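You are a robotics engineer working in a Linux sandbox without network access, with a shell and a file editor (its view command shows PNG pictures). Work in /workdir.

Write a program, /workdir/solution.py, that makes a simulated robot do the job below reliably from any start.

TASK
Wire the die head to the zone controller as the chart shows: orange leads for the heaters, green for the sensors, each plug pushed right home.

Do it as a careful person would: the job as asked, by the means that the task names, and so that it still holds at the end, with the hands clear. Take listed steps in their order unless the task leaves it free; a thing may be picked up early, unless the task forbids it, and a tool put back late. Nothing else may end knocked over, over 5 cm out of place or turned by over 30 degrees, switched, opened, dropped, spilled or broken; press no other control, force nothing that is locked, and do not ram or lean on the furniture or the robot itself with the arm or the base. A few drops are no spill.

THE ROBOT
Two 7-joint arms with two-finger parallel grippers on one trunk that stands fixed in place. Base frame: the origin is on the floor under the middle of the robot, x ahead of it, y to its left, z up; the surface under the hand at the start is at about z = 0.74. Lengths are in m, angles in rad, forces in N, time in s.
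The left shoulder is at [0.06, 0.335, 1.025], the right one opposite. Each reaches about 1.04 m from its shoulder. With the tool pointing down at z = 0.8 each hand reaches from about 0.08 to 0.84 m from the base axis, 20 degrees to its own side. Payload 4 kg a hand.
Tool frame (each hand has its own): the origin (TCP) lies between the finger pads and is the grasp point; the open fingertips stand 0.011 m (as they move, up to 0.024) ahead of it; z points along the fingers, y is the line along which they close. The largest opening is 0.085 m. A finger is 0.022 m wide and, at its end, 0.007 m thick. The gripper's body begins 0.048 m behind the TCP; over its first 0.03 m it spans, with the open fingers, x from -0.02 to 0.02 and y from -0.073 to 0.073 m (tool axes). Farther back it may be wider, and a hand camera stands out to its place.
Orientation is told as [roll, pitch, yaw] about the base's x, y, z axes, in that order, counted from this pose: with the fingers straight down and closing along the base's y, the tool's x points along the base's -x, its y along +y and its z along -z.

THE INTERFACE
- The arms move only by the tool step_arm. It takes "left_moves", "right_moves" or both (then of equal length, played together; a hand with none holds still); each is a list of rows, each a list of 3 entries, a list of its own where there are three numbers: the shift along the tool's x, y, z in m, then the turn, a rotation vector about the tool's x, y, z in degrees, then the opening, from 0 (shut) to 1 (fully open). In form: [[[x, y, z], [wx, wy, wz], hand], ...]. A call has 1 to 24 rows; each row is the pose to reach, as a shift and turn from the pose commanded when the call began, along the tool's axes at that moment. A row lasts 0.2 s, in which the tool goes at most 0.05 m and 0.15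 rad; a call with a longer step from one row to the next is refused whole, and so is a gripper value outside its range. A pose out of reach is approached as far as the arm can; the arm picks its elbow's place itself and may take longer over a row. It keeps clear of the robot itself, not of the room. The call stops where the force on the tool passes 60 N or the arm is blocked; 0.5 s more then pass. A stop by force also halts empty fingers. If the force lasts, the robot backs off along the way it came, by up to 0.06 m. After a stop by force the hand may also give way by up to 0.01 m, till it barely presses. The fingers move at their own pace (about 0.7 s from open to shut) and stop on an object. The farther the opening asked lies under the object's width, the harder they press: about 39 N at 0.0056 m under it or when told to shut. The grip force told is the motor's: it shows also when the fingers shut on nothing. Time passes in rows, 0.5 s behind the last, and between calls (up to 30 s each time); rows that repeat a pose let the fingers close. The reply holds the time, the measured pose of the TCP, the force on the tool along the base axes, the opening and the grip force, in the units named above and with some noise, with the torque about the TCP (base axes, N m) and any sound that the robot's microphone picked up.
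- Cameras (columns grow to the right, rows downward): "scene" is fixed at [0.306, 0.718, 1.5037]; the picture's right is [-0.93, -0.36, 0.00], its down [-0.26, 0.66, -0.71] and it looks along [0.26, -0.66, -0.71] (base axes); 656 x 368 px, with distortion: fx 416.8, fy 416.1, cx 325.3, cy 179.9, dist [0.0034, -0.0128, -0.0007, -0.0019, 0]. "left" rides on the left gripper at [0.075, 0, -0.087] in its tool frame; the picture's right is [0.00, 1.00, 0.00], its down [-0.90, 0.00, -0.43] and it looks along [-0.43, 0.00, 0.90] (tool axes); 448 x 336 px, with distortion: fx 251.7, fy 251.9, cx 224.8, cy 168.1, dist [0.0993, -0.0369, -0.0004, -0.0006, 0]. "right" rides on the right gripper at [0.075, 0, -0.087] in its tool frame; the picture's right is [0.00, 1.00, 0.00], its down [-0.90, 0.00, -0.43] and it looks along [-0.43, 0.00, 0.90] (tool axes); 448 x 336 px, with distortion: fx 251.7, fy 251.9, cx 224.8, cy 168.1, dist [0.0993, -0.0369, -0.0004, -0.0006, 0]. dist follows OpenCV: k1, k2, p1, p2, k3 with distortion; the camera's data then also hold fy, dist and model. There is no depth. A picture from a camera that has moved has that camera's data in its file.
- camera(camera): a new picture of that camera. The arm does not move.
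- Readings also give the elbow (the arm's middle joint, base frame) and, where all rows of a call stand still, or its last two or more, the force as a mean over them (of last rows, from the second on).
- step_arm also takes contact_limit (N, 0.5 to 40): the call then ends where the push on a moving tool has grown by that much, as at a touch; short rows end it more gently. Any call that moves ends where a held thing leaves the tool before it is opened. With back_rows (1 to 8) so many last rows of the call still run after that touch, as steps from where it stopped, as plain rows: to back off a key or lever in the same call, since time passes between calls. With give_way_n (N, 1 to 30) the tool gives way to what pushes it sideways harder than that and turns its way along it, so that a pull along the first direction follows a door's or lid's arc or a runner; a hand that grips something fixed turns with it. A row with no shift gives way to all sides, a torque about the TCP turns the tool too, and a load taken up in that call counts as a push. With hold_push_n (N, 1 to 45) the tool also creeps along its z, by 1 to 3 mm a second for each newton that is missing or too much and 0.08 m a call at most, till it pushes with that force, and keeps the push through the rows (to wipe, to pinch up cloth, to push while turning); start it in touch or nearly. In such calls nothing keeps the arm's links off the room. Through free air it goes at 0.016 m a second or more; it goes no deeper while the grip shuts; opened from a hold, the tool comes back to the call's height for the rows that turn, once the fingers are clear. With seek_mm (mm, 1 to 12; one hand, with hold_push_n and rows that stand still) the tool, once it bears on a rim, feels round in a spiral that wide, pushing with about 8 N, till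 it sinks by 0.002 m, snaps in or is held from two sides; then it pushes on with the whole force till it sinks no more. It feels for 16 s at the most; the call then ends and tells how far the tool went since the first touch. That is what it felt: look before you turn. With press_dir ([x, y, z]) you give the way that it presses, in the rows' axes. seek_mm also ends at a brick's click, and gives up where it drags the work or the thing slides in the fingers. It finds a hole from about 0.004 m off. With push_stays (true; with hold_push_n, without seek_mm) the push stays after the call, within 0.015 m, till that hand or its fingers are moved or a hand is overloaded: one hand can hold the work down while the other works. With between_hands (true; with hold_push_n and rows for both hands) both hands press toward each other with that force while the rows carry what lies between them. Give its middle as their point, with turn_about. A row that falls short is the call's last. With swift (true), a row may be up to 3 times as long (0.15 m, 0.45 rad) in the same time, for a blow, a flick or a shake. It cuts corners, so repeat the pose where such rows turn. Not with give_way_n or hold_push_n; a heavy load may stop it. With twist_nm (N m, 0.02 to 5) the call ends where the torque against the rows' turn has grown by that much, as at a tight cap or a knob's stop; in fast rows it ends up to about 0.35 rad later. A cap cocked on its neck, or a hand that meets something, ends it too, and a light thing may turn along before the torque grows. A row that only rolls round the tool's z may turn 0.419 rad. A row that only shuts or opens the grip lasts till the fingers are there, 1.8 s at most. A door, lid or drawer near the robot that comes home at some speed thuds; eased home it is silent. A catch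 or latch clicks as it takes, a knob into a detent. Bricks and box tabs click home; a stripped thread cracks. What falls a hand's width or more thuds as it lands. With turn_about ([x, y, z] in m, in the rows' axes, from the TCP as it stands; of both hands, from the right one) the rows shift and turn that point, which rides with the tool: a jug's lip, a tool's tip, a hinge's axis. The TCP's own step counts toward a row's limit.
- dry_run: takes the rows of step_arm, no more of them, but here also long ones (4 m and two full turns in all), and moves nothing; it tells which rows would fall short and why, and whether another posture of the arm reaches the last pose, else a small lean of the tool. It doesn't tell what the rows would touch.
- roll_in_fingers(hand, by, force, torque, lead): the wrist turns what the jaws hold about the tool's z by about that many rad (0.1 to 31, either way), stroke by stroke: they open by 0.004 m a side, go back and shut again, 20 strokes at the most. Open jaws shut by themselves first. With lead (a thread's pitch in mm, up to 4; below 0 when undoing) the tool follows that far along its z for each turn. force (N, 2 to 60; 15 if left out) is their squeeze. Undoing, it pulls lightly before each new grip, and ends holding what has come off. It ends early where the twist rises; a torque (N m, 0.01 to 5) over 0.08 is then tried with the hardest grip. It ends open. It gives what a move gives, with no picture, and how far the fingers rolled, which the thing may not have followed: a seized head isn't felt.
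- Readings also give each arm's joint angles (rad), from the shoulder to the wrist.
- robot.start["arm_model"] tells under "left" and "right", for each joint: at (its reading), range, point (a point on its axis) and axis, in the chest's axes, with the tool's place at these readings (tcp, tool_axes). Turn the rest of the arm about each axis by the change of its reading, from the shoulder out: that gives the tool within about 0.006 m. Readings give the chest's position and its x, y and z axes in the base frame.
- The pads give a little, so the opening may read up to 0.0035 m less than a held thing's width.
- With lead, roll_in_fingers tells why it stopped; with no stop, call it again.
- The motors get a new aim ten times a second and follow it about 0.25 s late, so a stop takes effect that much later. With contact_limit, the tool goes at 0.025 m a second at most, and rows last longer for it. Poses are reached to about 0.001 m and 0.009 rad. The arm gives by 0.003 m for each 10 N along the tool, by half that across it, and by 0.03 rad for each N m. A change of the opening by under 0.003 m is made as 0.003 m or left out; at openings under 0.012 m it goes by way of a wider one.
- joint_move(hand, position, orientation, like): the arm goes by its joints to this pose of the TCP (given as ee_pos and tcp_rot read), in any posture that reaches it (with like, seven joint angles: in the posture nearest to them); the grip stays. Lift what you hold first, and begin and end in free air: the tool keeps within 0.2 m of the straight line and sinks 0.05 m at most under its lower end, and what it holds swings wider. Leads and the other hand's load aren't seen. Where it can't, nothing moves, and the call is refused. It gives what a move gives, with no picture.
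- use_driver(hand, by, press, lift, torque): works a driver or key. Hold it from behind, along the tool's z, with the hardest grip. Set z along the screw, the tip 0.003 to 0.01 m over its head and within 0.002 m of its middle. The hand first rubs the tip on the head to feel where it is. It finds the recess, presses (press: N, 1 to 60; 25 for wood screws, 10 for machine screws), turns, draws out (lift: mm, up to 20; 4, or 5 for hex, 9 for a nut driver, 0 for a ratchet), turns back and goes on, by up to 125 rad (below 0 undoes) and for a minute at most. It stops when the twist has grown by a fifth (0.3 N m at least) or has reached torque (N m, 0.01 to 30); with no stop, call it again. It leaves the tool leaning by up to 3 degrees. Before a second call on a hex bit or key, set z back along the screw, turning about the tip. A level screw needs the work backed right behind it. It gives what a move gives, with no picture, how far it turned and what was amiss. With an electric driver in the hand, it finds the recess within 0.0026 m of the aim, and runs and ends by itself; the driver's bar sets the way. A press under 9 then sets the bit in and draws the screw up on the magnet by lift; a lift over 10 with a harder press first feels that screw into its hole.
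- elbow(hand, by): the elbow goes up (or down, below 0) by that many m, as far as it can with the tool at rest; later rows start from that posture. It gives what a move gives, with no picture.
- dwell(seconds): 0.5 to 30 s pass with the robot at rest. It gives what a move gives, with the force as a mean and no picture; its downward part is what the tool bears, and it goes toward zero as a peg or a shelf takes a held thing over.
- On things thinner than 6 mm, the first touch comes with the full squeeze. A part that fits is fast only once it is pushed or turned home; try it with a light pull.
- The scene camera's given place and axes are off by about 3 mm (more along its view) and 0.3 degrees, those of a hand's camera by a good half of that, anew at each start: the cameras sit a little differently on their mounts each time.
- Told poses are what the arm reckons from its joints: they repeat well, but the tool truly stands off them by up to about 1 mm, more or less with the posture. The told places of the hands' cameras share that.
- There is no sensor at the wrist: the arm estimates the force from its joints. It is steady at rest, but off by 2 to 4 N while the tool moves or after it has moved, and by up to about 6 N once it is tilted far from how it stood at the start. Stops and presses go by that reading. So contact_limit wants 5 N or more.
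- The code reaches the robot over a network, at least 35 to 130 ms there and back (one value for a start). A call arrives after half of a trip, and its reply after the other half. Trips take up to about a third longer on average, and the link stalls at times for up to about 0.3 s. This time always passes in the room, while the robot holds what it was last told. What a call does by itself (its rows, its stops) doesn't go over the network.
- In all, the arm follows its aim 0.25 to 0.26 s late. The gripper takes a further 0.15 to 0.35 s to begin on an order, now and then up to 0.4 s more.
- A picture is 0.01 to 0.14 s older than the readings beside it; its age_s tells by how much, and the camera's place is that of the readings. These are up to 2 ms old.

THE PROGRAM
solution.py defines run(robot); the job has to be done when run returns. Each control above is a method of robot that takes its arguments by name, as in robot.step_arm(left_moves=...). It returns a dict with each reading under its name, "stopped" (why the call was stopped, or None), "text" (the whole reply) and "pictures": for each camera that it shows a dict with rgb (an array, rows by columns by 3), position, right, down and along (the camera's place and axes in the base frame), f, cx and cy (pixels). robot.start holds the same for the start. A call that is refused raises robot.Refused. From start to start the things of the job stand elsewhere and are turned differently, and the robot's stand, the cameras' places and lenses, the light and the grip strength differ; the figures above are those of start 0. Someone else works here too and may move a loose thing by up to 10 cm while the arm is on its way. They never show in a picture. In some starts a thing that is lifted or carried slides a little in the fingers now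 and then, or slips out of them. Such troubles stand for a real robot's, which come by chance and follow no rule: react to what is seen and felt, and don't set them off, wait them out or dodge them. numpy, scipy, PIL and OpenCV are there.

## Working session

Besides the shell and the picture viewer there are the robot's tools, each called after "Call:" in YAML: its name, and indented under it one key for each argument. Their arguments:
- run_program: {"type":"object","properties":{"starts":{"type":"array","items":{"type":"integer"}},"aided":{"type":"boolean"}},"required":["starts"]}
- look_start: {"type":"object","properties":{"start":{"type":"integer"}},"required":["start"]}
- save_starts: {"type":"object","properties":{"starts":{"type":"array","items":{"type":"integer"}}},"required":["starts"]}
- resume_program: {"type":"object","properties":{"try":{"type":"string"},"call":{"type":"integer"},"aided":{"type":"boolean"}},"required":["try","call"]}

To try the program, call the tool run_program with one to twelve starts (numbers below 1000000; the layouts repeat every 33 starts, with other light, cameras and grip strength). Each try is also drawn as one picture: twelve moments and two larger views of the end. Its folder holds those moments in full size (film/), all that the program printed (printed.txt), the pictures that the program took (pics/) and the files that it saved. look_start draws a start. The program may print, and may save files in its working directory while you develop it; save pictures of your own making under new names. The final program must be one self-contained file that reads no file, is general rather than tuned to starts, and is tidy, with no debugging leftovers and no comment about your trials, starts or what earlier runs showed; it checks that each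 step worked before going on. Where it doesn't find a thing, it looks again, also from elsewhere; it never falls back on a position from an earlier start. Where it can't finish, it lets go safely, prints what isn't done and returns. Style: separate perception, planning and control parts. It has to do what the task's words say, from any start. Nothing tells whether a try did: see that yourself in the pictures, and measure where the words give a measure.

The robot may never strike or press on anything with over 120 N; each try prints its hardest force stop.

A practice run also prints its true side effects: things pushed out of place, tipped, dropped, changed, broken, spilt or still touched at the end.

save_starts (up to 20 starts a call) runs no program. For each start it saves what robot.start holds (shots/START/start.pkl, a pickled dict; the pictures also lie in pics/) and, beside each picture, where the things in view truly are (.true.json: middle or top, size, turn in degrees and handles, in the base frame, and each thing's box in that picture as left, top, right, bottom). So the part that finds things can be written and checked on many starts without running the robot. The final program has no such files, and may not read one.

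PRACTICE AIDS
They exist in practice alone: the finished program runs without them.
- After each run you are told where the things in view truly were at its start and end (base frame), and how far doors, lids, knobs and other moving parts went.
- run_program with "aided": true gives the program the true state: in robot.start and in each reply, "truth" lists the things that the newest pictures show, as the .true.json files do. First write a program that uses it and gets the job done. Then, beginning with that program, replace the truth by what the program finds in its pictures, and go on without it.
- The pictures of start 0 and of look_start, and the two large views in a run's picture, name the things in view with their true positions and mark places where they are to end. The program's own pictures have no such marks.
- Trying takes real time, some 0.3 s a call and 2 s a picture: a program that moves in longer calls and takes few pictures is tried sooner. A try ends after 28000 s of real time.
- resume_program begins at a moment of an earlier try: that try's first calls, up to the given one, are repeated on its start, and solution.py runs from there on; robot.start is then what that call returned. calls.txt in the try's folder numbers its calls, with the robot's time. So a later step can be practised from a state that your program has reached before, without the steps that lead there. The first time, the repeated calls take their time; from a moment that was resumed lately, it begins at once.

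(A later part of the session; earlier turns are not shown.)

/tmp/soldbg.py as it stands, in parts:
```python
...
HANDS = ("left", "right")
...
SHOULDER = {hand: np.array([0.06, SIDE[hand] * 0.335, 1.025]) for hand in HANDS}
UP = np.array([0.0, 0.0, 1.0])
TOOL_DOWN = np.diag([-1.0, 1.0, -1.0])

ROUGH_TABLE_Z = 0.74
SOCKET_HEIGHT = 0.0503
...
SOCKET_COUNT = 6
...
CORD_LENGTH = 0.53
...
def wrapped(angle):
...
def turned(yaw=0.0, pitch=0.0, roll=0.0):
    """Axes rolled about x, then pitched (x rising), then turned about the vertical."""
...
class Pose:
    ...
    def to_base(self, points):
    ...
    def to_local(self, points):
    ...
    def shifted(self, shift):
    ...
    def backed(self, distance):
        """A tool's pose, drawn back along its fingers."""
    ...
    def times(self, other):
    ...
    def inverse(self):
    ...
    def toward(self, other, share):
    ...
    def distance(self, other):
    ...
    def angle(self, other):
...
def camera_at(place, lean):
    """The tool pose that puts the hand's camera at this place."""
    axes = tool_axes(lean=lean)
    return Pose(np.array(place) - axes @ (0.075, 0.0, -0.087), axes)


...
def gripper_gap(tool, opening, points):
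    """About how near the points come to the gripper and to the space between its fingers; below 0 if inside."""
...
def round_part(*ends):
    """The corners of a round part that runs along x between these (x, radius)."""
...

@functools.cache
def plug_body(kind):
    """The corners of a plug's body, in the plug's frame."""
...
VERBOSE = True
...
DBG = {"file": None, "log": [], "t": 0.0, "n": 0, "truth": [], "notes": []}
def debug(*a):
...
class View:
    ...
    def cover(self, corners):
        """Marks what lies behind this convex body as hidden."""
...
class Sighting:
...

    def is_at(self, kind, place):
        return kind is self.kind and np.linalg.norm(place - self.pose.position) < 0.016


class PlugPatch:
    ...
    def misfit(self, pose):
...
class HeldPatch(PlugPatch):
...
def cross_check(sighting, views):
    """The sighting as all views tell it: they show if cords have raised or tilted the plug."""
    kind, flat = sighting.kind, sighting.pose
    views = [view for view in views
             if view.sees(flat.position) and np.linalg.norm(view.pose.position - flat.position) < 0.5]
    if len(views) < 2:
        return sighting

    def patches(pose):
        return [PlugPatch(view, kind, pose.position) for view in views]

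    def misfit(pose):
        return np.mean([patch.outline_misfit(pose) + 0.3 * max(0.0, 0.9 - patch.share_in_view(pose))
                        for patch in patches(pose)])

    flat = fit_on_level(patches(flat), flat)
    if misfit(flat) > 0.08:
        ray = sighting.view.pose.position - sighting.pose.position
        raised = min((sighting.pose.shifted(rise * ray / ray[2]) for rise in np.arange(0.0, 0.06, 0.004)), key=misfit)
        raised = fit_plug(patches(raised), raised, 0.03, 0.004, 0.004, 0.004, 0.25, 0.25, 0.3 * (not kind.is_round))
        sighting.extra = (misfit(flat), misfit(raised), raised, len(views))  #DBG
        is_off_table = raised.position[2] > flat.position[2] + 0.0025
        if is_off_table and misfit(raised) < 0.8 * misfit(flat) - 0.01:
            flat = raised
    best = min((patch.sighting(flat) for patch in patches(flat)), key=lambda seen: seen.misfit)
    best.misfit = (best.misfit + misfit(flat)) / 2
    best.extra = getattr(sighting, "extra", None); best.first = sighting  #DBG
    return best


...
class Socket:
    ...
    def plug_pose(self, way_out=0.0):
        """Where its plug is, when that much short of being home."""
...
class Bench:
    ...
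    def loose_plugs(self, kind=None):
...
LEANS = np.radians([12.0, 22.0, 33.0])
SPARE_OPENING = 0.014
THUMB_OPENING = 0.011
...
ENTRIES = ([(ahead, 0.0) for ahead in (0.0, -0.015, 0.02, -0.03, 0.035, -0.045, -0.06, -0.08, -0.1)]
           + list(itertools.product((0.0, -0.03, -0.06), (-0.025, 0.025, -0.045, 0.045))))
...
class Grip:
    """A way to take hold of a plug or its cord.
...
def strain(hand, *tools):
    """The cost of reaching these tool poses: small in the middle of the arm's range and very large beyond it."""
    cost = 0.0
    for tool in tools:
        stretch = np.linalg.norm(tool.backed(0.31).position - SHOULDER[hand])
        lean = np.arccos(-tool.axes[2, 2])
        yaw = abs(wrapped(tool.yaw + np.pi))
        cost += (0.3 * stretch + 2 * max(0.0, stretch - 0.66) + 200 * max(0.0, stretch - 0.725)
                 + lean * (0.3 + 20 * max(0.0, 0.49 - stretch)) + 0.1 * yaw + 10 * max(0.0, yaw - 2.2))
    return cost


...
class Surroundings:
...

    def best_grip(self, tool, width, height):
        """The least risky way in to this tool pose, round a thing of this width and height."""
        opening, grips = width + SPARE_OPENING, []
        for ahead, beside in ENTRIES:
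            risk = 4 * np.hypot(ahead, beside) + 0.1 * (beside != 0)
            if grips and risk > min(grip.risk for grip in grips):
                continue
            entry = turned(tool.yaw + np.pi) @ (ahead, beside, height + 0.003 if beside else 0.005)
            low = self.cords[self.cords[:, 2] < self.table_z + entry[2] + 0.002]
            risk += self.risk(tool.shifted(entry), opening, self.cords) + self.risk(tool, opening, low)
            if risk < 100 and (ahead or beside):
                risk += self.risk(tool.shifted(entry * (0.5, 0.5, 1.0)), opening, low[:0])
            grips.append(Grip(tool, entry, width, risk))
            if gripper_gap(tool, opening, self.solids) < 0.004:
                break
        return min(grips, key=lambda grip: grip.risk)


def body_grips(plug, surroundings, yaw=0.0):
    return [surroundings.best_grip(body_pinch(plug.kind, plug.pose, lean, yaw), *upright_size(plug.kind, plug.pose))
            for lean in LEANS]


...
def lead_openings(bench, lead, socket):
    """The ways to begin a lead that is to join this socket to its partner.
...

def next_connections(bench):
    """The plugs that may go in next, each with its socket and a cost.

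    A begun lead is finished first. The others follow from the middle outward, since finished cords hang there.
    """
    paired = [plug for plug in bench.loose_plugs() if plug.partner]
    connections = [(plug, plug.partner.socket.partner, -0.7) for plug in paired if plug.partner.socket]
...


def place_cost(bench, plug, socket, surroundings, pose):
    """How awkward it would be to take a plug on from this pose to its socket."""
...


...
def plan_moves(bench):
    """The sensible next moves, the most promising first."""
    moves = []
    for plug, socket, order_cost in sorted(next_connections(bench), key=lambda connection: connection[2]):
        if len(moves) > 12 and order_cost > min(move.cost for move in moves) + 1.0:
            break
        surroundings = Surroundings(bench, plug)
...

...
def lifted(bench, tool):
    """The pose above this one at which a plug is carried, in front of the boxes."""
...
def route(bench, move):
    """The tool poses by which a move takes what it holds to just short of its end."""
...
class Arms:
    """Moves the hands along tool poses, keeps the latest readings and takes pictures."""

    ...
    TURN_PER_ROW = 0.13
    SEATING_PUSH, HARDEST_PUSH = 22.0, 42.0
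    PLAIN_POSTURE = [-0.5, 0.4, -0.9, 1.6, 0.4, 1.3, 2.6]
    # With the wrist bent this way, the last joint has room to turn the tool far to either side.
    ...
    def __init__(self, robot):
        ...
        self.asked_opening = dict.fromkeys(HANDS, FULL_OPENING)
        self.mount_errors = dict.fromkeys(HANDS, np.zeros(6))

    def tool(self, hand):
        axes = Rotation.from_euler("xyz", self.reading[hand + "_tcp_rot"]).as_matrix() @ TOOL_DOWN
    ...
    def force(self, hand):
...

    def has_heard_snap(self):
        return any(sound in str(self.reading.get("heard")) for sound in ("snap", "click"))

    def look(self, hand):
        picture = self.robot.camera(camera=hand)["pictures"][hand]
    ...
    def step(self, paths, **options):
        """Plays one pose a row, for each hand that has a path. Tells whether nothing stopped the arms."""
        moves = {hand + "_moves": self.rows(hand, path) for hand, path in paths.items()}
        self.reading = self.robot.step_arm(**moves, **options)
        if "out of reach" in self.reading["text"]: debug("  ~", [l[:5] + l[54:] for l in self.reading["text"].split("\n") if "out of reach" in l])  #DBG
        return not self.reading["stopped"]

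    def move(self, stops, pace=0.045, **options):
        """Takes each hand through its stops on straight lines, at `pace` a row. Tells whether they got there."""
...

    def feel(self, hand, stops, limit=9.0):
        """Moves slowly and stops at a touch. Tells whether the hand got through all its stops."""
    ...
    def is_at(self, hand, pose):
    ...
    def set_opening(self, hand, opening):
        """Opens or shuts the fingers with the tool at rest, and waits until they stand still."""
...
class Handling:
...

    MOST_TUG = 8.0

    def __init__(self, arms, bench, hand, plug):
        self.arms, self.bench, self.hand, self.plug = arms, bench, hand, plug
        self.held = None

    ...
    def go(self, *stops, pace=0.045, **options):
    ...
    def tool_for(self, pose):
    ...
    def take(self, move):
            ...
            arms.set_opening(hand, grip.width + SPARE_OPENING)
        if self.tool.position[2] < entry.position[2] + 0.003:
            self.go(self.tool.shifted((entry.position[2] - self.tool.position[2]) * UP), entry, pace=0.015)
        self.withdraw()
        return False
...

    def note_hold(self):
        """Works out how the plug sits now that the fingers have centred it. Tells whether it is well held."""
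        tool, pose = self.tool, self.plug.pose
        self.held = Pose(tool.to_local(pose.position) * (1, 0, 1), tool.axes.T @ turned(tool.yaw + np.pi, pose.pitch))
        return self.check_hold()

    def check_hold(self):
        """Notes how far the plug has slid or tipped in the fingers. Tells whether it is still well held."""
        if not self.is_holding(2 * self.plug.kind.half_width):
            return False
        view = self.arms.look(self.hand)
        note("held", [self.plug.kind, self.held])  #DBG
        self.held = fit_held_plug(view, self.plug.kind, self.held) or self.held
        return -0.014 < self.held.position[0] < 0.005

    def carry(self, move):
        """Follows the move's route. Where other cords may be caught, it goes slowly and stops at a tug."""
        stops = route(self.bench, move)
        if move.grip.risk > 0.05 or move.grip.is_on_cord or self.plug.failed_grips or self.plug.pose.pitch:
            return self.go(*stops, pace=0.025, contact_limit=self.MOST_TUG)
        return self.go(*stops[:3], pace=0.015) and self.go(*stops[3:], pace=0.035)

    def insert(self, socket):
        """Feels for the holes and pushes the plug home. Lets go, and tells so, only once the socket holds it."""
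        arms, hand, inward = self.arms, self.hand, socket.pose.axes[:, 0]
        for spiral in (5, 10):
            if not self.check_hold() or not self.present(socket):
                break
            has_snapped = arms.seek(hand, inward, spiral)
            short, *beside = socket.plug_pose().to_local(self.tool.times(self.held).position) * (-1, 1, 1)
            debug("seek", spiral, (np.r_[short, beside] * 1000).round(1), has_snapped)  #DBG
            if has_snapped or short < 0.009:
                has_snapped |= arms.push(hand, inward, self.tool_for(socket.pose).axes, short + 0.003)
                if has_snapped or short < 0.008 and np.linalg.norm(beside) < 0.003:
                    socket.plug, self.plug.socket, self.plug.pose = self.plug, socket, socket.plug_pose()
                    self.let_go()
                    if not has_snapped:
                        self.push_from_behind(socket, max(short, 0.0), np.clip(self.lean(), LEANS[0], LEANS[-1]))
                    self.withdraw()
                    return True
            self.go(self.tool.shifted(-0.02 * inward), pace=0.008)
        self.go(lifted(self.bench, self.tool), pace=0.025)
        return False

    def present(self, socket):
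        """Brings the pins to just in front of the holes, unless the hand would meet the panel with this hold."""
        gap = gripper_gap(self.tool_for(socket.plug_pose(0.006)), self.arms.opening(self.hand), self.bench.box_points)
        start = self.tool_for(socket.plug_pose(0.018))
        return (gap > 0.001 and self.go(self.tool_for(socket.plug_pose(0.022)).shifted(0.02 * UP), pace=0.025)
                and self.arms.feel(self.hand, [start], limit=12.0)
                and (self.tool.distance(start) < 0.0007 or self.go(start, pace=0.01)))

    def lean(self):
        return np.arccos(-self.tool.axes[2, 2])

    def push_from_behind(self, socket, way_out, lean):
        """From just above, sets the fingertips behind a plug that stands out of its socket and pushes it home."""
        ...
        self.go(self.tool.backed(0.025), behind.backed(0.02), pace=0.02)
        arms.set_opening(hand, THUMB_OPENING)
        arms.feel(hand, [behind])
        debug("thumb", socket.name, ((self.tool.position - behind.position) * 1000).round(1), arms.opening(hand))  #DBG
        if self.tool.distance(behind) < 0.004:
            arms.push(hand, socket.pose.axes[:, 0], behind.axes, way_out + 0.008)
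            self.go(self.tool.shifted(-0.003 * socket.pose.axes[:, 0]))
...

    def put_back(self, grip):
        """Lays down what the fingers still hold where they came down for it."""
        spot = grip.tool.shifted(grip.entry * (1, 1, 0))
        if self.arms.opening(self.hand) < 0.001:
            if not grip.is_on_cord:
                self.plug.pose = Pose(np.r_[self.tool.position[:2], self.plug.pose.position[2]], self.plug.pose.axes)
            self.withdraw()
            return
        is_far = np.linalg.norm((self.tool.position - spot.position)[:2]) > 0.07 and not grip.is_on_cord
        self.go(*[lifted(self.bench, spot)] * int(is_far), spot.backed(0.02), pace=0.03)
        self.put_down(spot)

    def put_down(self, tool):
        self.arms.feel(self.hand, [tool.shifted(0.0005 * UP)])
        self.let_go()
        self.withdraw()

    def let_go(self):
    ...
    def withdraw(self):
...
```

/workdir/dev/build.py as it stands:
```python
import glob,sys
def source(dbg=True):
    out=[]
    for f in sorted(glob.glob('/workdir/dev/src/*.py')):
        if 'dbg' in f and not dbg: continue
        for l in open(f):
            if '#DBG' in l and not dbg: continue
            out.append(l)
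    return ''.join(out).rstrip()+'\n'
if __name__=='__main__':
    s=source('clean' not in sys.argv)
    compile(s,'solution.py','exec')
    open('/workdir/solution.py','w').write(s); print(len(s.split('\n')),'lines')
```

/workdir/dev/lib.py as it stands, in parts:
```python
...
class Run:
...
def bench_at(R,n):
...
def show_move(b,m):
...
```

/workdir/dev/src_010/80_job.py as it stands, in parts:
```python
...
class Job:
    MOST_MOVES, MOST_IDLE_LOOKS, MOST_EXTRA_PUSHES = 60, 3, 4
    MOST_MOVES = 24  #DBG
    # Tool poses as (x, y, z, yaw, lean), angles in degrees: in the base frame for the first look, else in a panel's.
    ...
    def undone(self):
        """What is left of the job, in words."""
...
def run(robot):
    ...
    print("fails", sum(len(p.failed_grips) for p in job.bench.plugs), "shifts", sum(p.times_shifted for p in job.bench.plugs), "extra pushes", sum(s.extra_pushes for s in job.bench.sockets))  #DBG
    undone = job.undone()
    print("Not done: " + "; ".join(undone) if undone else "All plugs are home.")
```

```bash
cd /workdir && python3 - <<'E'
def edit(p,*pairs):
    p='dev/src/'+p; s=open(p).read()
    for a,b in pairs:
        assert s.count(a)==1,(p,a,s.count(a))
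        s=s.replace(a,b)
    open(p,'w').write(s)
def between(p,a,b,new):
    p='dev/src/'+p; s=open(p).read(); i=s.index(a); j=s.index(b,i) if b else len(s)
    open(p,'w').write(s[:i]+new+s[j:])
open('/tmp/ed.py','w').write('''
def edit(p,*pairs):
    p='/workdir/dev/src/'+p; s=open(p).read()
    for a,b in pairs:
        assert s.count(a)==1,(p,a,s.count(a))
        s=s.replace(a,b)
    open(p,'w').write(s)
def between(p,a,b,new):
    p='/workdir/dev/src/'+p; s=open(p).read(); assert s.count(a)==1,(a,s.count(a)); i=s.index(a); j=s.index(b,i) if b else len(s)
    open(p,'w').write(s[:i]+new+s[j:])
''')
edit('00_head.py',("TOOL_DOWN = np.diag([-1.0, 1.0, -1.0])\n","TOOL_DOWN = np.diag([-1.0, 1.0, -1.0])\nCAMERA_ON_TOOL = np.array([0.075, 0.0, -0.087])\n"),
 ("axes @ (0.075, 0.0, -0.087)","axes @ CAMERA_ON_TOOL"),
 ('''@functools.cache
def plug_tail(kind):''','''def lowest_point(kind, pose):
    """The height of a plug's lowest point, on its body or at the tips of its pins."""
    tips = round_part((kind.half_length + kind.pin_length, kind.pin_radius))
    return pose.to_base(np.r_[plug_body(kind), tips])[:, 2].min()


@functools.cache
def plug_tail(kind):'''))
edit('30_plugs.py',("    if misfit(flat) > 0.08:\n","    if misfit(flat) > 0.15:\n"),
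 ("is_off_table = raised.position[2] > flat.position[2] + 0.0025","is_off_table = raised.position[2] > flat.position[2] + 0.009"),
 ("they show if cords have raised or tilted the plug.","they show if cords have raised the plug off the table."))
edit('60_plan.py',
 ('''    for tool in tools:
        stretch = np.linalg.norm(tool.backed(0.31).position - SHOULDER[hand])
        lean = np.arccos(-tool.axes[2, 2])
        yaw = abs(wrapped(tool.yaw + np.pi))
''','''    for tool, yaw in zip(tools, np.abs(np.unwrap([wrapped(tool.yaw + np.pi) for tool in tools]))):
        stretch = np.linalg.norm(tool.backed(0.31).position - SHOULDER[hand])
        lean = np.arccos(-tool.axes[2, 2])
'''),("The cost of reaching these tool poses:","The cost of reaching these tool poses in turn:"))
between('60_plan.py','    def best_grip(','def body_grips','''    def best_grip(self, tool, width, height):
        """The least risky way in to this tool pose, round a thing of this width and height."""
        opening, grips = width + SPARE_OPENING, []
        if gripper_gap(tool, opening, self.solids) < 0.004:
            return Grip(tool, np.zeros(3), width, 100.0)
        low = self.cords[self.cords[:, 2] < self.table_z + height + 0.002]
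        for ahead, beside in ENTRIES:
            slide = np.hypot(ahead, beside)
            risk = 5 * slide + 0.1 * (beside != 0)
            if risk < min((grip.risk for grip in grips), default=np.inf):
                entry = turned(tool.yaw + np.pi) @ (ahead, beside, height + 0.003 if beside else 0.005)
                on_the_way = max(self.risk(tool.shifted(share * entry), opening, low) for share in (0.0, 0.5))
                risk += self.risk(tool.shifted(entry), opening, self.cords) + (1 + 15 * slide) * on_the_way
                grips.append(Grip(tool, entry, width, risk))
        return min(grips, key=lambda grip: grip.risk)


''')
between('60_plan.py','def next_connections(','def place_cost','''def cover(plug, socket):
    """From 0 to 1, how much the cord from this socket to its partner will hang in the way of a hand at the plug."""
    first, second = (end.plug_pose().to_base([-end.kind.tail_length, 0.0, 0.0]) for end in (socket, socket.partner))
    half_span = (first - second) / 2
    bulge = np.sqrt(max(0.0, 2 * (0.96 * CORD_LENGTH / np.pi) ** 2 - half_span @ half_span))
    angles = np.linspace(0, np.pi, 60)[:, None]
    arc = second + (1 + np.cos(angles)) * half_span - np.sin(angles) * bulge * socket.pose.axes[:, 0]
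    return np.clip((0.05 - np.linalg.norm((arc - plug.pose.position)[:, :2], axis=1).min()) / 0.025, 0.0, 1.0)


def next_connections(bench):
    """The plugs that may go in next, each with its socket and a cost.

    A begun lead is finished first. The others get their sockets and their order so that the plugs have short ways
    and few finished cords come to hang over those that are left.
    """
    paired = [plug for plug in bench.loose_plugs() if plug.partner]
    leads = [(plug, plug.partner) for plug in paired
             if not plug.partner.socket and bench.across(plug.pose) > bench.across(plug.partner.pose)]
    sockets = bench.sockets[:SOCKET_COUNT]
    free = [socket for socket in sockets if not socket.plug and not socket.partner.plug]
    openings = {(lead, socket): lead_openings(bench, lead, socket)
                for lead, socket in itertools.product(leads, free) if lead[0].kind is socket.kind}
    covers = {(plug, socket): cover(plug, socket) for plug, socket in itertools.product(paired, sockets)}

    @functools.cache
    def totals(leads_left, sockets_left):
        """For each lead and socket that may come next, the least cost of all that is left."""
        costs = {}
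        for (lead, socket), ways in openings.items():
            if lead in leads_left and socket in sockets_left:
                over = [sum(covers[plug, taken] for taken in sockets if taken not in sockets_left) for plug in lead]
                costs[lead, socket] = (min(first + further for _, _, first, further in ways)
                                       + sum(0.5 * count + 0.4 * count ** 2 for count in over)
                                       + min(totals(leads_left - {lead}, sockets_left - {socket}).values(), default=0))
        return costs

    connections = [(plug, plug.partner.socket.partner, -2.0) for plug in paired if plug.partner.socket]
    costs = totals(frozenset(leads), frozenset(free))
    for choice, total in costs.items():
        least = min(further for *_, further in openings[choice])
        connections += [(plug, goal, further - least + 3 * (total - min(costs.values())))
                        for plug, goal, _, further in openings[choice]]
    return connections


''')
edit('60_plan.py',('''        if len(moves) > 12 and order_cost > min(move.cost for move in moves) + 1.0:
''','''        if len(moves) > 12 and order_cost + 0.3 > min(move.cost for move in moves):
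'''))
between('70_arms.py','    def feel(','    def is_at(','''    def feel(self, hand, stops, limit=9.0, pace=0.005):
        """Moves slowly and stops at a touch. Tells whether the hand got through all its stops."""
        return all(self.move({hand: [stop]}, pace, contact_limit=limit)
                   for stop in stops if self.tool(hand).distance(stop) > 0.001)

    def seek(self, hand, direction, spiral):
        """Presses lightly along a direction and feels round for a hole."""
        tool = self.tool(hand)
        self.step({hand: [tool] * 8}, hold_push_n=12.0, seek_mm=spiral, press_dir=(direction @ tool.axes).tolist())

    def push(self, hand, direction, axes, idle, farthest):
        """Pushes along a direction, harder and with a wiggle until something snaps home, and eases off.

        The arm yields under the load, so each step turns the tool back to `axes` and gives way to side forces.
        `idle` is the force that is read in free air.
        """
        start = aim = self.tool(hand)
        snaps, fingertips = self.snaps, np.array([0.0, 0.0, 0.02])
        for wanted in self.PUSHES:
            for _ in range(10):
                tool, load = self.tool(hand), self.force(hand) - idle
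                missing, is_far = wanted + load @ direction, (tool.position - start.position) @ direction > farthest
                debug("   push", ((tool.position - start.position) * 1000).round(1), load.round(0), round(tool.angle(Pose(tool.position, axes)), 3), self.opening(hand), self.snaps - snaps) if VERBOSE else None  #DBG
                if missing < 2.0 or is_far:
                    break
                shift = min(0.0035, missing / 2500) * direction + (load - (load @ direction) * direction) / 4000
                goal = Pose(tool.to_base(fingertips) + shift - axes @ fingertips, axes)
                aim = aim.times(tool.inverse()).times(goal)
                if not self.step({hand: [goal]}):
                    return
            if self.snaps > snaps or is_far:
                break
            debug("WIGGLE", wanted, ((tool.position - start.position) * 1000).round(1), load.round(0))  #DBG
            if not self.wiggle(hand, direction):
                return
        tool = self.tool(hand)
        debug("pushed", ((tool.position - start.position) * 1000).round(1), (self.force(hand) - idle).round(0), self.snaps - snaps)  #DBG
        self.move({hand: [tool.times(aim.inverse()).times(tool)]}, 0.005)
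        debug("   eased", ((self.tool(hand).position - start.position) * 1000).round(1), (self.force(hand) - idle).round(0)) if VERBOSE else None  #DBG

    def wiggle(self, hand, direction):
        """Spirals a little round a level direction and comes back to the middle, which frees pins that jam."""
        tool, across = self.tool(hand), np.cross(UP, direction)
        radii = np.r_[np.linspace(0.0005, 0.004, 21), 0.002, 0.0]
        return self.step({hand: [tool.shifted(radius * (np.cos(0.8 * row) * UP + np.sin(0.8 * row) * across))
                                 for row, radius in enumerate(radii)]})

''')
edit('70_arms.py',("    SEATING_PUSH, HARDEST_PUSH = 22.0, 42.0\n","    PUSHES = (21.0, 26.0, 34.0)\n"),
 ('''    def has_heard_snap(self):
        return any(sound in str(self.reading.get("heard")) for sound in ("snap", "click"))

''',''),
 ("        self.mount_errors = dict.fromkeys(HANDS, np.zeros(6))\n","        self.mount_errors = dict.fromkeys(HANDS, np.zeros(6))\n        self.snaps = 0\n"),
 ("        self.reading = self.robot.step_arm(**moves, **options)\n","        self.reading = self.robot.step_arm(**moves, **options)\n        self.snaps += any(sound in str(self.reading.get(\"heard\")) for sound in (\"snap\", \"click\"))\n"),
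 ('keeps the latest readings and takes pictures."""','keeps the latest readings, counts the snaps heard and takes pictures."""'))
between('75_handle.py','    def note_hold(','    def check_hold(','''    def note_hold(self):
        """Works out how the plug sits now that the fingers have centred it. Tells whether it is well held."""
        tool, pose = self.tool, self.plug.pose
        self.held = Pose(tool.to_local(pose.position) * (1, 0, 1), tool.axes.T @ turned(tool.yaw + np.pi, pose.pitch))
        if not self.check_hold():
            return False
        if lowest_point(self.plug.kind, pose) < self.bench.table_z + 0.001:
            self.correct_hold(UP, self.bench.table_z - lowest_point(self.plug.kind, tool.times(self.held)))
        return True

    def correct_hold(self, direction, amount):
        """The camera can't tell how far off the plug is: moves it along the line of sight by so much in a direction."""
        sight = self.held.position - CAMERA_ON_TOOL
        debug("CORRECT", direction.round(), round(amount * 1000, 1)) if abs(amount) > 0.0005 else None  #DBG
        self.held = self.held.shifted(sight * amount / (direction @ self.tool.axes @ sight))

''')
between('75_handle.py','    def carry(self','    def present(','''    def carry(self, move):
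        """Follows the move's route. Where other cords may be caught, it goes slowly and stops at a tug."""
        first, *stops = route(self.bench, move)
        if move.grip.risk < 0.05 and not move.grip.is_on_cord and not self.plug.failed_grips:
            return self.go(first, *stops[:2], pace=0.015) and self.go(*stops[2:], pace=0.035)
        self.go(first)
        idle = self.arms.force(self.hand)
        for stop in stops:
            for _ in range(3):
                if self.tool.distance(stop) < 0.002 or self.go(stop, pace=0.025, contact_limit=self.MOST_TUG):
                    break
                debug("TUG", (self.arms.force(self.hand) - idle).round(1))  #DBG
                if np.linalg.norm(self.arms.force(self.hand) - idle) > 0.75 * self.MOST_TUG:
                    return False
            else:
                return False
        return True

    def insert(self, socket):
        """Feels for the holes and pushes the plug home. Lets go, and tells so, only once the socket holds it."""
        arms, hand, inward = self.arms, self.hand, socket.pose.axes[:, 0]
        for spiral in self.SPIRALS:
            if not self.check_hold() or not self.present(socket):
                break
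            idle, snaps = arms.force(hand), arms.snaps
            arms.feel(hand, [self.tool_for(socket.plug_pose())], limit=7.0, pace=0.002)
            debug("touch", (socket.plug_pose().to_local(self.tool.times(self.held).position) * (-1000, 1000, 1000)).round(1), (arms.force(hand) - idle).round(0))  #DBG
            if spiral:
                arms.seek(hand, inward, spiral)
            short, *beside = socket.plug_pose().to_local(self.tool.times(self.held).position) * (-1, 1, 1)
            if spiral: debug("SEEK", spiral, (np.r_[short, beside] * 1000).round(1), arms.snaps - snaps)  #DBG
            if short < self.PINS_IN or arms.snaps > snaps:
                arms.push(hand, inward, self.tool_for(socket.pose).axes, idle, short + 0.004)
                if arms.snaps > snaps or spiral and np.linalg.norm(beside) < 0.003:
                    socket.plug, self.plug.socket, self.plug.pose = self.plug, socket, socket.plug_pose()
                    self.let_go()
                    if arms.snaps == snaps:
                        self.push_from_behind(socket, max(short, 0.0), np.clip(self.lean(), LEANS[0], LEANS[-1]))
                    self.withdraw()
                    return True
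            elif not spiral:
                self.correct_hold(inward, short - self.PINS_ON_PANEL)
            clear = self.tool.shifted(-0.025 * inward)
            self.go(clear, clear.shifted(0.07 * UP), pace=0.01)
        self.go(lifted(self.bench, self.tool), pace=0.025)
        return False

''')
edit('75_handle.py',("    MOST_TUG = 8.0\n","    MOST_TUG = 8.0\n    SPIRALS = (0, 5, 10)\n    # How far short of home a plug is with its pins in the holes, at most, and with its pins against the panel.\n    PINS_IN, PINS_ON_PANEL = 0.0085, 0.0115\n"),
 ("        arms.set_opening(hand, THUMB_OPENING)\n","        arms.set_opening(hand, THUMB_OPENING)\n        idle = arms.force(hand)\n"),
 ("behind.axes, way_out + 0.008)","behind.axes, idle, way_out + 0.008)"),
 ('''        if self.tool.position[2] < entry.position[2] + 0.003:
            self.go(self.tool.shifted((entry.position[2] - self.tool.position[2]) * UP), entry, pace=0.015)
''',''))
between('75_handle.py','    def put_back(','    def put_down(','''    def put_back(self, grip):
        """Lays down what the fingers still hold. A hand that is still low goes back, to slacken what it has caught."""
        if self.arms.opening(self.hand) < 0.001:
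            if not grip.is_on_cord:
                self.plug.pose = Pose(np.r_[self.tool.position[:2], self.plug.pose.position[2]], self.plug.pose.axes)
            self.withdraw()
        elif self.tool.position[2] < grip.tool.position[2] + 0.025:
            halfway = self.tool.toward(grip.tool, 0.5)
            self.put_down(halfway.shifted((grip.tool.position[2] - halfway.position[2]) * UP))
        else:
            spot = grip.tool.shifted(grip.entry * (1, 1, 0))
            is_far = np.linalg.norm((self.tool.position - spot.position)[:2]) > 0.07
            self.go(*[lifted(self.bench, spot)] * int(is_far), spot.backed(0.02), pace=0.03)
            self.put_down(spot)

''')
E
python3 dev/build.py && cat > /tmp/t3.py <<'E'
import sys; sys.path.insert(0,'/workdir/dev')
from lib import *
import soldbg; soldbg.DBG['file']='off'
for a in sys.argv[1:]:
    if '_' in a: R=Run(a); continue
    b=bench_at(R,int(a)); M=plan_moves(b); print(R.dir[-11:],a,' '.join(show_move(b,m) for m in M[:2]))
E
python3 /tmp/t3.py 010_start2 165 202 277 446 010_start4 181 216 330 351 393 452 491 010_start13 145 181 259 281 509 & python3 /tmp/t1.py 2 3 4 5 6 7 8 9 13 14 18 19; wait
```

```text
1779 lines
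/010_start2 165 2h-0.17>4r12(0.0/0.6) 3h-0.26>10r12(0.0/0.6)
/010_start2 202 9s-0.03>CORD[-0.25 -0.07]l3(0.0/-0.3) 9s-0.03>CORD[-0.25 -0.07]r3(0.0/-0.3)
/010_start2 277 10s+0.18>CORD[-0.28  0.19]r3(0.0/-0.2) 10s+0.18>CORD[-0.28  0.19]l3(0.0/-0.2)
/010_start2 446 11s-0.38>[-0.07 -0.36]r12R(0.0/-0.2) 11s-0.38>[-0.07 -0.36]r22R(0.0/-0.0)
/010_start4 181 3h+0.03>6r12e0,-25(1.6/2.4) 3h+0.03>6r22e0,-25(1.6/2.5)
/010_start4 216 3h+0.03>8r12e20,0(1.4/-0.1) 3h+0.03>8r22e20,0(1.4/-0.0)
/010_start4 330 7s+0.17>CORD[-0.29  0.15]r22(0.0/2.1) 7s+0.17>CORD[-0.28  0.11]r3e-15,0(0.1/2.1)
/010_start4 351 7s+0.18>CORD[-0.27  0.18]r22e-15,0(0.1/2.3) 7s+0.18>CORD[-0.28  0.19]l3e-15,0(0.1/2.3)
/010_start4 393 7s+0.16>CORD[-0.3   0.17]r3(0.0/1.9) 7s+0.16>CORD[-0.32  0.14]r3e-30,0(0.1/1.9)
/010_start4 452 7s+0.18>CORD[-0.28  0.18]r3(0.0/1.9) 7s+0.18>CORD[-0.26  0.18]r22(0.0/1.9)
/010_start4 491 6s+0.25>3r33e0,45(1.2/0.0) 6s+0.25>3l12e-30,25(1.9/0.7)
010_start13 145 5h+0.11>0l17e0,-25(1.5/-0.0) 5h+0.11>CORD[-0.29  0.02]r3(0.0/0.5)
010_start13 181 1h-0.27>10r12(0.0/0.8) 0h-0.18>4l12e-30,-25(0.3/0.8)
010_start13 259 7s-0.35>CORD[-0.1  -0.37]r3(0.0/1.9) 8s+0.17>CORD[-0.28  0.11]r3(0.0/1.9)
010_start13 281 8s+0.17>7l12e0,-25(0.8/1.2) 8s+0.17>7r33e0,-25(0.7/1.4)
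010_start13 509 3h+0.38>[-0.11  0.36]l12R(0.0/0.0) 3h+0.38>[-0.11  0.36]l22R(0.0/0.2)
2 True 12 t 1.2 1.3 0.5 h-0.26>10r12(0.6) h-0.17>4r12(-1.3) s-0.11>7r12(0.7) s-0.03>3l22(-1.0) s+0.26>1l12(0.5) s+0.18>9r12(-1.4) h+0.37>2l12(0.5) h+0.45>6l12(-1.4) h+0.13>0l12(0.5) h+0.04>8r12(-1.4) s-0.33>5r12(0.5) s-0.40>11r12(-1.5)
3 True 12 t 1.3 1.2 0.4 s+0.24>1l12(0.5) s+0.16>9r12(-0.6) h+0.03>8r12(0.5) h+0.11>0l12(-1.5) s-0.02>3l12(0.5) s-0.10>7r12(-1.5) h+0.35>2l22(0.7) h+0.44>6l12(-1.5) h-0.23>10r12(0.9) h-0.15>4l12(-1.2) s-0.33>5r12(0.5) s-0.41>11r12(-1.5)
4 True 12 t 1.1 1.3 2.4 h+0.12>2l12(0.8) h+0.03>6r22(-1.1) h-0.17>10l12(1.6) h-0.09>4l12(0.5) s-0.02>5l12(0.6) s-0.11>11r12(-1.5) s+0.25>1l12(0.9) s+0.17>9r12(-1.4) h+0.39>0l12(0.5) h+0.47>8l12(-1.4) s-0.36>CORD[-0.22 -0.3 ]l22(3.5) s-0.28>7l12(0.5) s-0.43>3r22(-1.2)
5 True 12 t 1.4 1.2 1.3 s-0.09>7r12(0.9) s-0.01>3l12(-0.6) s+0.25>1l12(0.4) s+0.16>9r12(-1.4) h+0.03>8r12(0.5) h+0.12>0l12(-1.5) h+0.36>2l12(0.5) h+0.43>6l12(-1.2) h-0.15>4l12(1.0) h-0.23>10r12(-0.1) s-0.30>5r12(0.8) s-0.38>11r12(-1.0)
6 True 12 t 0.9 1.4 6.6 s+0.16>7r12(2.5) s+0.24>3r12(-1.5) s-0.03>9l12(1.0) h+0.02>6r12(0.6) h+0.11>2r22(-1.2) s+0.06>1r12(-0.3) h-0.23>10r12(1.3) h-0.15>4l12(-1.5) h+0.35>CORD[-0.14  0.35]l3(2.6) h+0.35>0r33(0.8) h+0.43>8l12(-1.5) s-0.35>CORD[-0.16 -0.39]r3(3.0) s-0.36>11r12(1.0) s-0.44>5r12(-1.6)
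7 True 12 t 1.0 0.8 3.6 h+0.03>10r12(0.7) h+0.12>4r12(-1.2) s+0.16>7r12(0.7) s+0.24>3l12(-1.3) s-0.12>9r12(0.5) s-0.04>1l12(-1.5) h-0.19>6l12(0.7) h-0.28>2l12(-1.4) s-0.33>11r12(0.5) s-0.42>5r12(-1.4) h+0.38>CORD[-0.12  0.33]l3(2.0) h+0.35>0l12(0.5) h+0.46>8l12(-1.4)
8 True 12 t 1.1 0.7 3.0 h+0.04>8r12(0.6) h+0.12>0l12(-1.6) s-0.09>7l12(1.3) s-0.00>3l12(-0.7) h-0.15>4l12(1.1) h-0.24>10r12(-0.9) s+0.26>1r12(0.5) s+0.17>9r12(-1.5) s-0.32>11r12(0.8) s-0.40>5r12(-1.2) h+0.36>CORD[-0.12  0.34]l3(2.1) h+0.35>2l12(0.6) h+0.45>6l12(-1.5)
9 True 12 t 1.1 0.8 0.4 h+0.12>8r12(0.7) h+0.21>0l12(-1.0) s+0.06>3l12(0.6) s-0.02>7r12(-0.5) h-0.17>4l12(0.7) h-0.25>10r12(-1.3) s+0.25>1l12(0.5) s+0.16>9r12(-1.4) s-0.33>11r12(0.5) s-0.41>5r12(-1.4) h+0.36>2l33(1.0) h+0.44>6l12(-1.4)
13 True 12 t 1.1 0.7 5.5 h+0.03>6l12(0.6) h+0.11>2l12(-1.4) h-0.18>4l12(0.5) h-0.27>10r12(-1.5) s-0.02>5l12(0.5) s-0.10>11r12(-1.5) s+0.17>9r12(1.1) s+0.25>1l12(0.0) s-0.35>CORD[-0.1  -0.39]r3(2.2) s-0.36>7r12(0.6) s-0.43>3r22(-1.3) h+0.35>CORD[-0.21  0.25]l3(4.1) h+0.30>0l12(0.7) h+0.43>8l12(-1.4)
14 True 12 t 1.3 0.7 5.2 s-0.10>7r12(0.6) s-0.01>3l12(-1.0) h+0.04>8r12(0.6) h+0.12>0l12(-1.3) h-0.26>10r12(0.6) h-0.17>4r12(-1.4) s+0.26>1l12(0.5) s+0.17>9r12(-1.4) s-0.21>5l12(0.9) s-0.29>11r12(0.7) h+0.35>CORD[-0.12  0.34]l3(1.9) h+0.34>2l12(0.5) h+0.43>6l12(-1.4)
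18 True 12 t 1.1 0.8 2.5 s-0.10>7r12(0.6) s-0.01>3l12(-1.3) s+0.25>1l12(1.0) s+0.17>[-0.08 -0.09]l12(0.0) s-0.09>9r12(-1.5) h+0.37>2l12(0.5) h+0.46>6l12(-1.5) h+0.04>8r12(0.6) h+0.13>0l12(-1.5) h-0.18>4l12(0.5) h-0.27>10r12(0.5) s-0.31>5r22(0.7) s-0.37>11r12(-1.5)
19 True 12 t 1.3 0.8 2.5 s+0.18>7r12(0.5) s+0.26>3l12(-1.5) s+0.08>1l12(1.1) h+0.07>0l12(0.5) h-0.02>8r12(-1.5) s-0.01>9r12(0.5) h+0.38>2l12(0.5) h+0.46>6l12(-1.4) h-0.19>4r12(0.7) h-0.26>10r12(-1.5) s-0.33>11r12(0.7) s-0.42>5r12(-1.4)
```

```bash
cd /workdir && sed -i 's/    MOST_MOVES = 24  #DBG/    MOST_MOVES = 26  #DBG/' dev/src/80_job.py && python3 - <<'E'
import sys; sys.path.insert(0,'/tmp')
from ed import *
edit('80_job.py',('''    undone = job.undone()
''','''    undone = job.undone()
    if len(undone) > 2: undone = [u for u in undone if "empty" in u]  #DBG
'''))
E
python3 dev/build.py && python3 -m pyflakes solution.py 2>/dev/null | head
```

```text
1780 lines
```

Call:
run_program:
  starts: [2,4,6,7,13]
  aided: true

```text
start 2: the program ran to its end; ended at 952 s after 619 calls; force stops 0; side effects: none; picture: runs/011_start2/film.png
truly, at the start (base frame, m): orange heater lead middle [0.474, 0.328, 0.743]; orange heater plug middle [0.608, 0.402, 0.749], turned -77.0 degrees; orange heater plug middle [0.627, 0.318, 0.749], turned -77.0 degrees; green sensor lead middle [0.433, 0.175, 0.743]; green sensor plug middle [0.582, 0.215, 0.747], turned -91.0 degrees; green sensor plug middle [0.58, 0.129, 0.747], turned -91.0 degrees; orange heater lead middle [0.435, 0.055, 0.743]; orange heater plug middle [0.587, 0.079, 0.749], turned -97.0 degrees; orange heater plug middle [0.576, -0.007, 0.749], turned -97.0 degrees; green sensor lead middle [0.417, -0.168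, 0.743]; green sensor plug middle [0.545, -0.082, 0.747], turned -72.0 degrees; green sensor plug middle [0.571, -0.164, 0.747], turned -72.0 degrees; orange heater lead middle [0.424, -0.275, 0.743]; orange heater plug middle [0.568, -0.222, 0.749], turned -86.0 degrees; orange heater plug middle [0.574, -0.308, 0.749], turned -86.0 degrees; green sensor lead middle [0.489, -0.474, 0.743]
truly, at the end (base frame, m): orange heater lead middle [0.559, 0.02, 0.767]; orange heater plug middle [0.652, -0.095, 0.79], turned -90.0 degrees; orange heater plug middle [0.652, 0.133, 0.79], turned -90.0 degrees; green sensor lead middle [0.558, -0.029, 0.768]; green sensor plug middle [0.652, 0.179, 0.79], turned -90.0 degrees; green sensor plug middle [0.652, -0.233, 0.79], turned -91.0 degrees; orange heater lead middle [0.559, 0.023, 0.765]; orange heater plug middle [0.652, 0.225, 0.79], turned -90.0 degrees; orange heater plug middle [0.652, -0.187, 0.79], turned -90.0 degrees; green sensor lead middle [0.518, -0.034, 0.758]; green sensor plug middle [0.652, 0.087, 0.79], turned -90.0 degrees; green sensor plug middle [0.652, -0.141, 0.79], turned -90.0 degrees; orange heater lead middle [0.529, -0.119, 0.763]; orange heater plug middle [0.652, 0.041, 0.79], turned -90.0 degrees; orange heater plug middle [0.652, -0.279, 0.79], turned -90.0 degrees; green sensor lead middle [0.53, -0.164, 0.763]
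fails 1 shifts 2 extra pushes 2
All plugs are home.

start 4: the program ran to its end; ended at 996 s after 662 calls; force stops 0; side effects: none; picture: runs/011_start4/film.png
truly, at the start (base frame, m): orange heater lead middle [0.563, 0.612, 0.743]; orange heater plug middle [0.71, 0.567, 0.749], turned -123.0 degrees; orange heater plug middle [0.662, 0.495, 0.749], turned -124.0 degrees; green sensor lead middle [0.377, 0.295, 0.743]; green sensor plug middle [0.52, 0.351, 0.747], turned -85.0 degrees; green sensor plug middle [0.528, 0.266, 0.747], turned -85.0 degrees; orange heater lead middle [0.375, 0.18, 0.743]; orange heater plug middle [0.523, 0.22, 0.749], turned -91.0 degrees; orange heater plug middle [0.521, 0.133, 0.749], turned -91.0 degrees; green sensor lead middle [0.383, 0.03, 0.743]; green sensor plug middle [0.529, 0.076, 0.747], turned -89.0 degrees; green sensor plug middle [0.531, -0.01, 0.747], turned -89.0 degrees; orange heater lead middle [0.297, -0.024, 0.742]; orange heater plug middle [0.445, 0.012, 0.749], turned -92.0 degrees; orange heater plug middle [0.442, -0.071, 0.749], turned -92.0 degrees; green sensor lead middle [0.541, -0.231, 0.743]
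truly, at the end (base frame, m): orange heater lead middle [0.516, 0.167, 0.769]; orange heater plug middle [0.602, -0.037, 0.79], turned -90.0 degrees; orange heater plug middle [0.602, 0.375, 0.79], turned -90.0 degrees; green sensor lead middle [0.507, 0.124, 0.767]; green sensor plug middle [0.603, 0.329, 0.79], turned -90.0 degrees; green sensor plug middle [0.602, -0.083, 0.79], turned -90.0 degrees; orange heater lead middle [0.467, 0.169, 0.759]; orange heater plug middle [0.602, 0.283, 0.79], turned -90.0 degrees; orange heater plug middle [0.602, 0.055, 0.79], turned -90.0 degrees; green sensor lead middle [0.481, -0.014, 0.759]; green sensor plug middle [0.603, 0.145, 0.79], turned -90.0 degrees; green sensor plug middle [0.602, -0.175, 0.79], turned -90.0 degrees; orange heater lead middle [0.479, 0.031, 0.762]; orange heater plug middle [0.602, 0.191, 0.789], turned -90.0 degrees; orange heater plug middle [0.602, -0.129, 0.79], turned -90.0 degrees; green sensor lead middle [0.49, 0.122, 0.769]
fails 1 shifts 1 extra pushes 2
All plugs are home.

start 6: the program ran to its end; ended at 1221 s after 812 calls; force stops 0; side effects: none; picture: runs/011_start6/film.png
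truly, at the start (base frame, m): orange heater lead middle [0.463, 0.37, 0.743]; orange heater plug middle [0.616, 0.381, 0.749], turned -103.0 degrees; orange heater plug middle [0.597, 0.296, 0.749], turned -103.0 degrees; green sensor lead middle [0.313, 0.19, 0.743]; green sensor plug middle [0.467, 0.19, 0.747], turned -106.0 degrees; green sensor plug middle [0.443, 0.108, 0.747], turned -106.0 degrees; orange heater lead middle [0.365, 0.046, 0.743]; orange heater plug middle [0.515, 0.059, 0.749], turned -100.0 degrees; orange heater plug middle [0.503, -0.026, 0.749], turned -95.0 degrees; green sensor lead middle [0.288, -0.054, 0.743]; green sensor plug middle [0.43, 0.008, 0.747], turned -85.0 degrees; green sensor plug middle [0.44, -0.078, 0.747], turned -82.0 degrees; orange heater lead middle [0.317, -0.313, 0.743]; orange heater plug middle [0.424, -0.204, 0.749], turned -61.0 degrees; orange heater plug middle [0.467, -0.279, 0.749], turned -61.0 degrees; green sensor lead middle [0.475, -0.444, 0.743]
truly, at the end (base frame, m): orange heater lead middle [0.438, 0.023, 0.768]; orange heater plug middle [0.552, -0.095, 0.79], turned -90.0 degrees; orange heater plug middle [0.552, 0.133, 0.79], turned -90.0 degrees; green sensor lead middle [0.438, 0.023, 0.761]; green sensor plug middle [0.552, 0.087, 0.79], turned -91.0 degrees; green sensor plug middle [0.552, -0.141, 0.79], turned -90.0 degrees; orange heater lead middle [0.471, 0.021, 0.773]; orange heater plug middle [0.552, 0.225, 0.79], turned 90.0 degrees; orange heater plug middle [0.552, -0.187, 0.79], turned 90.0 degrees; green sensor lead middle [0.465, -0.025, 0.774]; green sensor plug middle [0.553, 0.179, 0.79], turned 90.0 degrees; green sensor plug middle [0.552, -0.233, 0.79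], turned -90.0 degrees; orange heater lead middle [0.43, -0.119, 0.761]; orange heater plug middle [0.552, 0.041, 0.79], turned -90.0 degrees; orange heater plug middle [0.552, -0.279, 0.79], turned -90.0 degrees; green sensor lead middle [0.441, -0.165, 0.776]
fails 1 shifts 5 extra pushes 2
All plugs are home.

start 7: the program ran to its end; ended at 1121 s after 763 calls; force stops 1, the hardest at 60 N; side effects: none; picture: runs/011_start7/film.png
truly, at the start (base frame, m): orange heater lead middle [0.518, 0.422, 0.743]; orange heater plug middle [0.642, 0.513, 0.749], turned -70.0 degrees; orange heater plug middle [0.671, 0.432, 0.749], turned -70.0 degrees; green sensor lead middle [0.416, 0.229, 0.743]; green sensor plug middle [0.564, 0.296, 0.747], turned -78.0 degrees; green sensor plug middle [0.56, 0.208, 0.747], turned -82.0 degrees; orange heater lead middle [0.397, 0.133, 0.743]; orange heater plug middle [0.536, 0.166, 0.749], turned -98.0 degrees; orange heater plug middle [0.551, 0.08, 0.749], turned -95.0 degrees; green sensor lead middle [0.411, -0.047, 0.743]; green sensor plug middle [0.552, 0.012, 0.747], turned -83.0 degrees; green sensor plug middle [0.562, -0.073, 0.747], turned -83.0 degrees; orange heater lead middle [0.395, -0.206, 0.743]; orange heater plug middle [0.533, -0.141, 0.749], turned -81.0 degrees; orange heater plug middle [0.547, -0.226, 0.749], turned -81.0 degrees; green sensor lead middle [0.458, -0.326, 0.743]
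truly, at the end (base frame, m): orange heater lead middle [0.55, 0.129, 0.773]; orange heater plug middle [0.652, 0.005, 0.79], turned -90.0 degrees; orange heater plug middle [0.652, 0.233, 0.79], turned -90.0 degrees; green sensor lead middle [0.563, 0.123, 0.764]; green sensor plug middle [0.653, 0.187, 0.79], turned -90.0 degrees; green sensor plug middle [0.485, 0.129, 0.752], turned 30.0 degrees; orange heater lead middle [0.54, -0.015, 0.76]; orange heater plug middle [0.652, 0.141, 0.791], turned -91.0 degrees; orange heater plug middle [0.652, -0.179, 0.79], turned -90.0 degrees; green sensor lead middle [0.562, 0.072, 0.759]; green sensor plug middle [0.653, 0.279, 0.79], turned -90.0 degrees; green sensor plug middle [0.652, -0.133, 0.79], turned -90.0 degrees; orange heater lead middle [0.58, 0.116, 0.769]; orange heater plug middle [0.652, -0.087, 0.79], turned -90.0 degrees; orange heater plug middle [0.652, 0.325, 0.79], turned -90.0 degrees; green sensor lead middle [0.544, -0.072, 0.776]
Stopped: too many tries have failed
fails 10 shifts 5 extra pushes 0
Not done: sensor socket 1 of the die head is empty

start 13: the program ran to its end; ended at 1129 s after 758 calls; force stops 0; side effects: none; picture: runs/011_start13/film.png
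truly, at the start (base frame, m): orange heater lead middle [0.576, 0.391, 0.743]; orange heater plug middle [0.702, 0.479, 0.749], turned -72.0 degrees; orange heater plug middle [0.729, 0.396, 0.749], turned -72.0 degrees; green sensor lead middle [0.426, 0.213, 0.743]; green sensor plug middle [0.552, 0.301, 0.747], turned -71.0 degrees; green sensor plug middle [0.58, 0.219, 0.747], turned -71.0 degrees; orange heater lead middle [0.452, 0.08, 0.743]; orange heater plug middle [0.579, 0.162, 0.749], turned -75.0 degrees; orange heater plug middle [0.606, 0.085, 0.749], turned -73.0 degrees; green sensor lead middle [0.459, 0.052, 0.745]; green sensor plug middle [0.608, 0.027, 0.747], turned -122.0 degrees; green sensor plug middle [0.574, -0.053, 0.747], turned -111.0 degrees; orange heater lead middle [0.452, -0.182, 0.743]; orange heater plug middle [0.598, -0.132, 0.749], turned -88.0 degrees; orange heater plug middle [0.601, -0.219, 0.749], turned -88.0 degrees; green sensor lead middle [0.558, -0.363, 0.743]
truly, at the end (base frame, m): orange heater lead middle [0.562, 0.118, 0.77]; orange heater plug middle [0.652, -0.087, 0.79], turned -90.0 degrees; orange heater plug middle [0.652, 0.325, 0.79], turned -90.0 degrees; green sensor lead middle [0.557, 0.072, 0.766]; green sensor plug middle [0.653, 0.279, 0.79], turned -90.0 degrees; green sensor plug middle [0.652, -0.133, 0.79], turned -90.0 degrees; orange heater lead middle [0.521, 0.108, 0.756]; orange heater plug middle [0.652, 0.233, 0.79], turned -90.0 degrees; orange heater plug middle [0.652, 0.005, 0.79], turned -90.0 degrees; green sensor lead middle [0.542, -0.042, 0.762]; green sensor plug middle [0.652, 0.095, 0.79], turned -90.0 degrees; green sensor plug middle [0.652, -0.225, 0.79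], turned -90.0 degrees; orange heater lead middle [0.531, -0.02, 0.758]; orange heater plug middle [0.652, 0.141, 0.79], turned -90.0 degrees; orange heater plug middle [0.652, -0.179, 0.79], turned -90.0 degrees; green sensor lead middle [0.542, 0.072, 0.765]
fails 5 shifts 3 extra pushes 4
All plugs are home.
```

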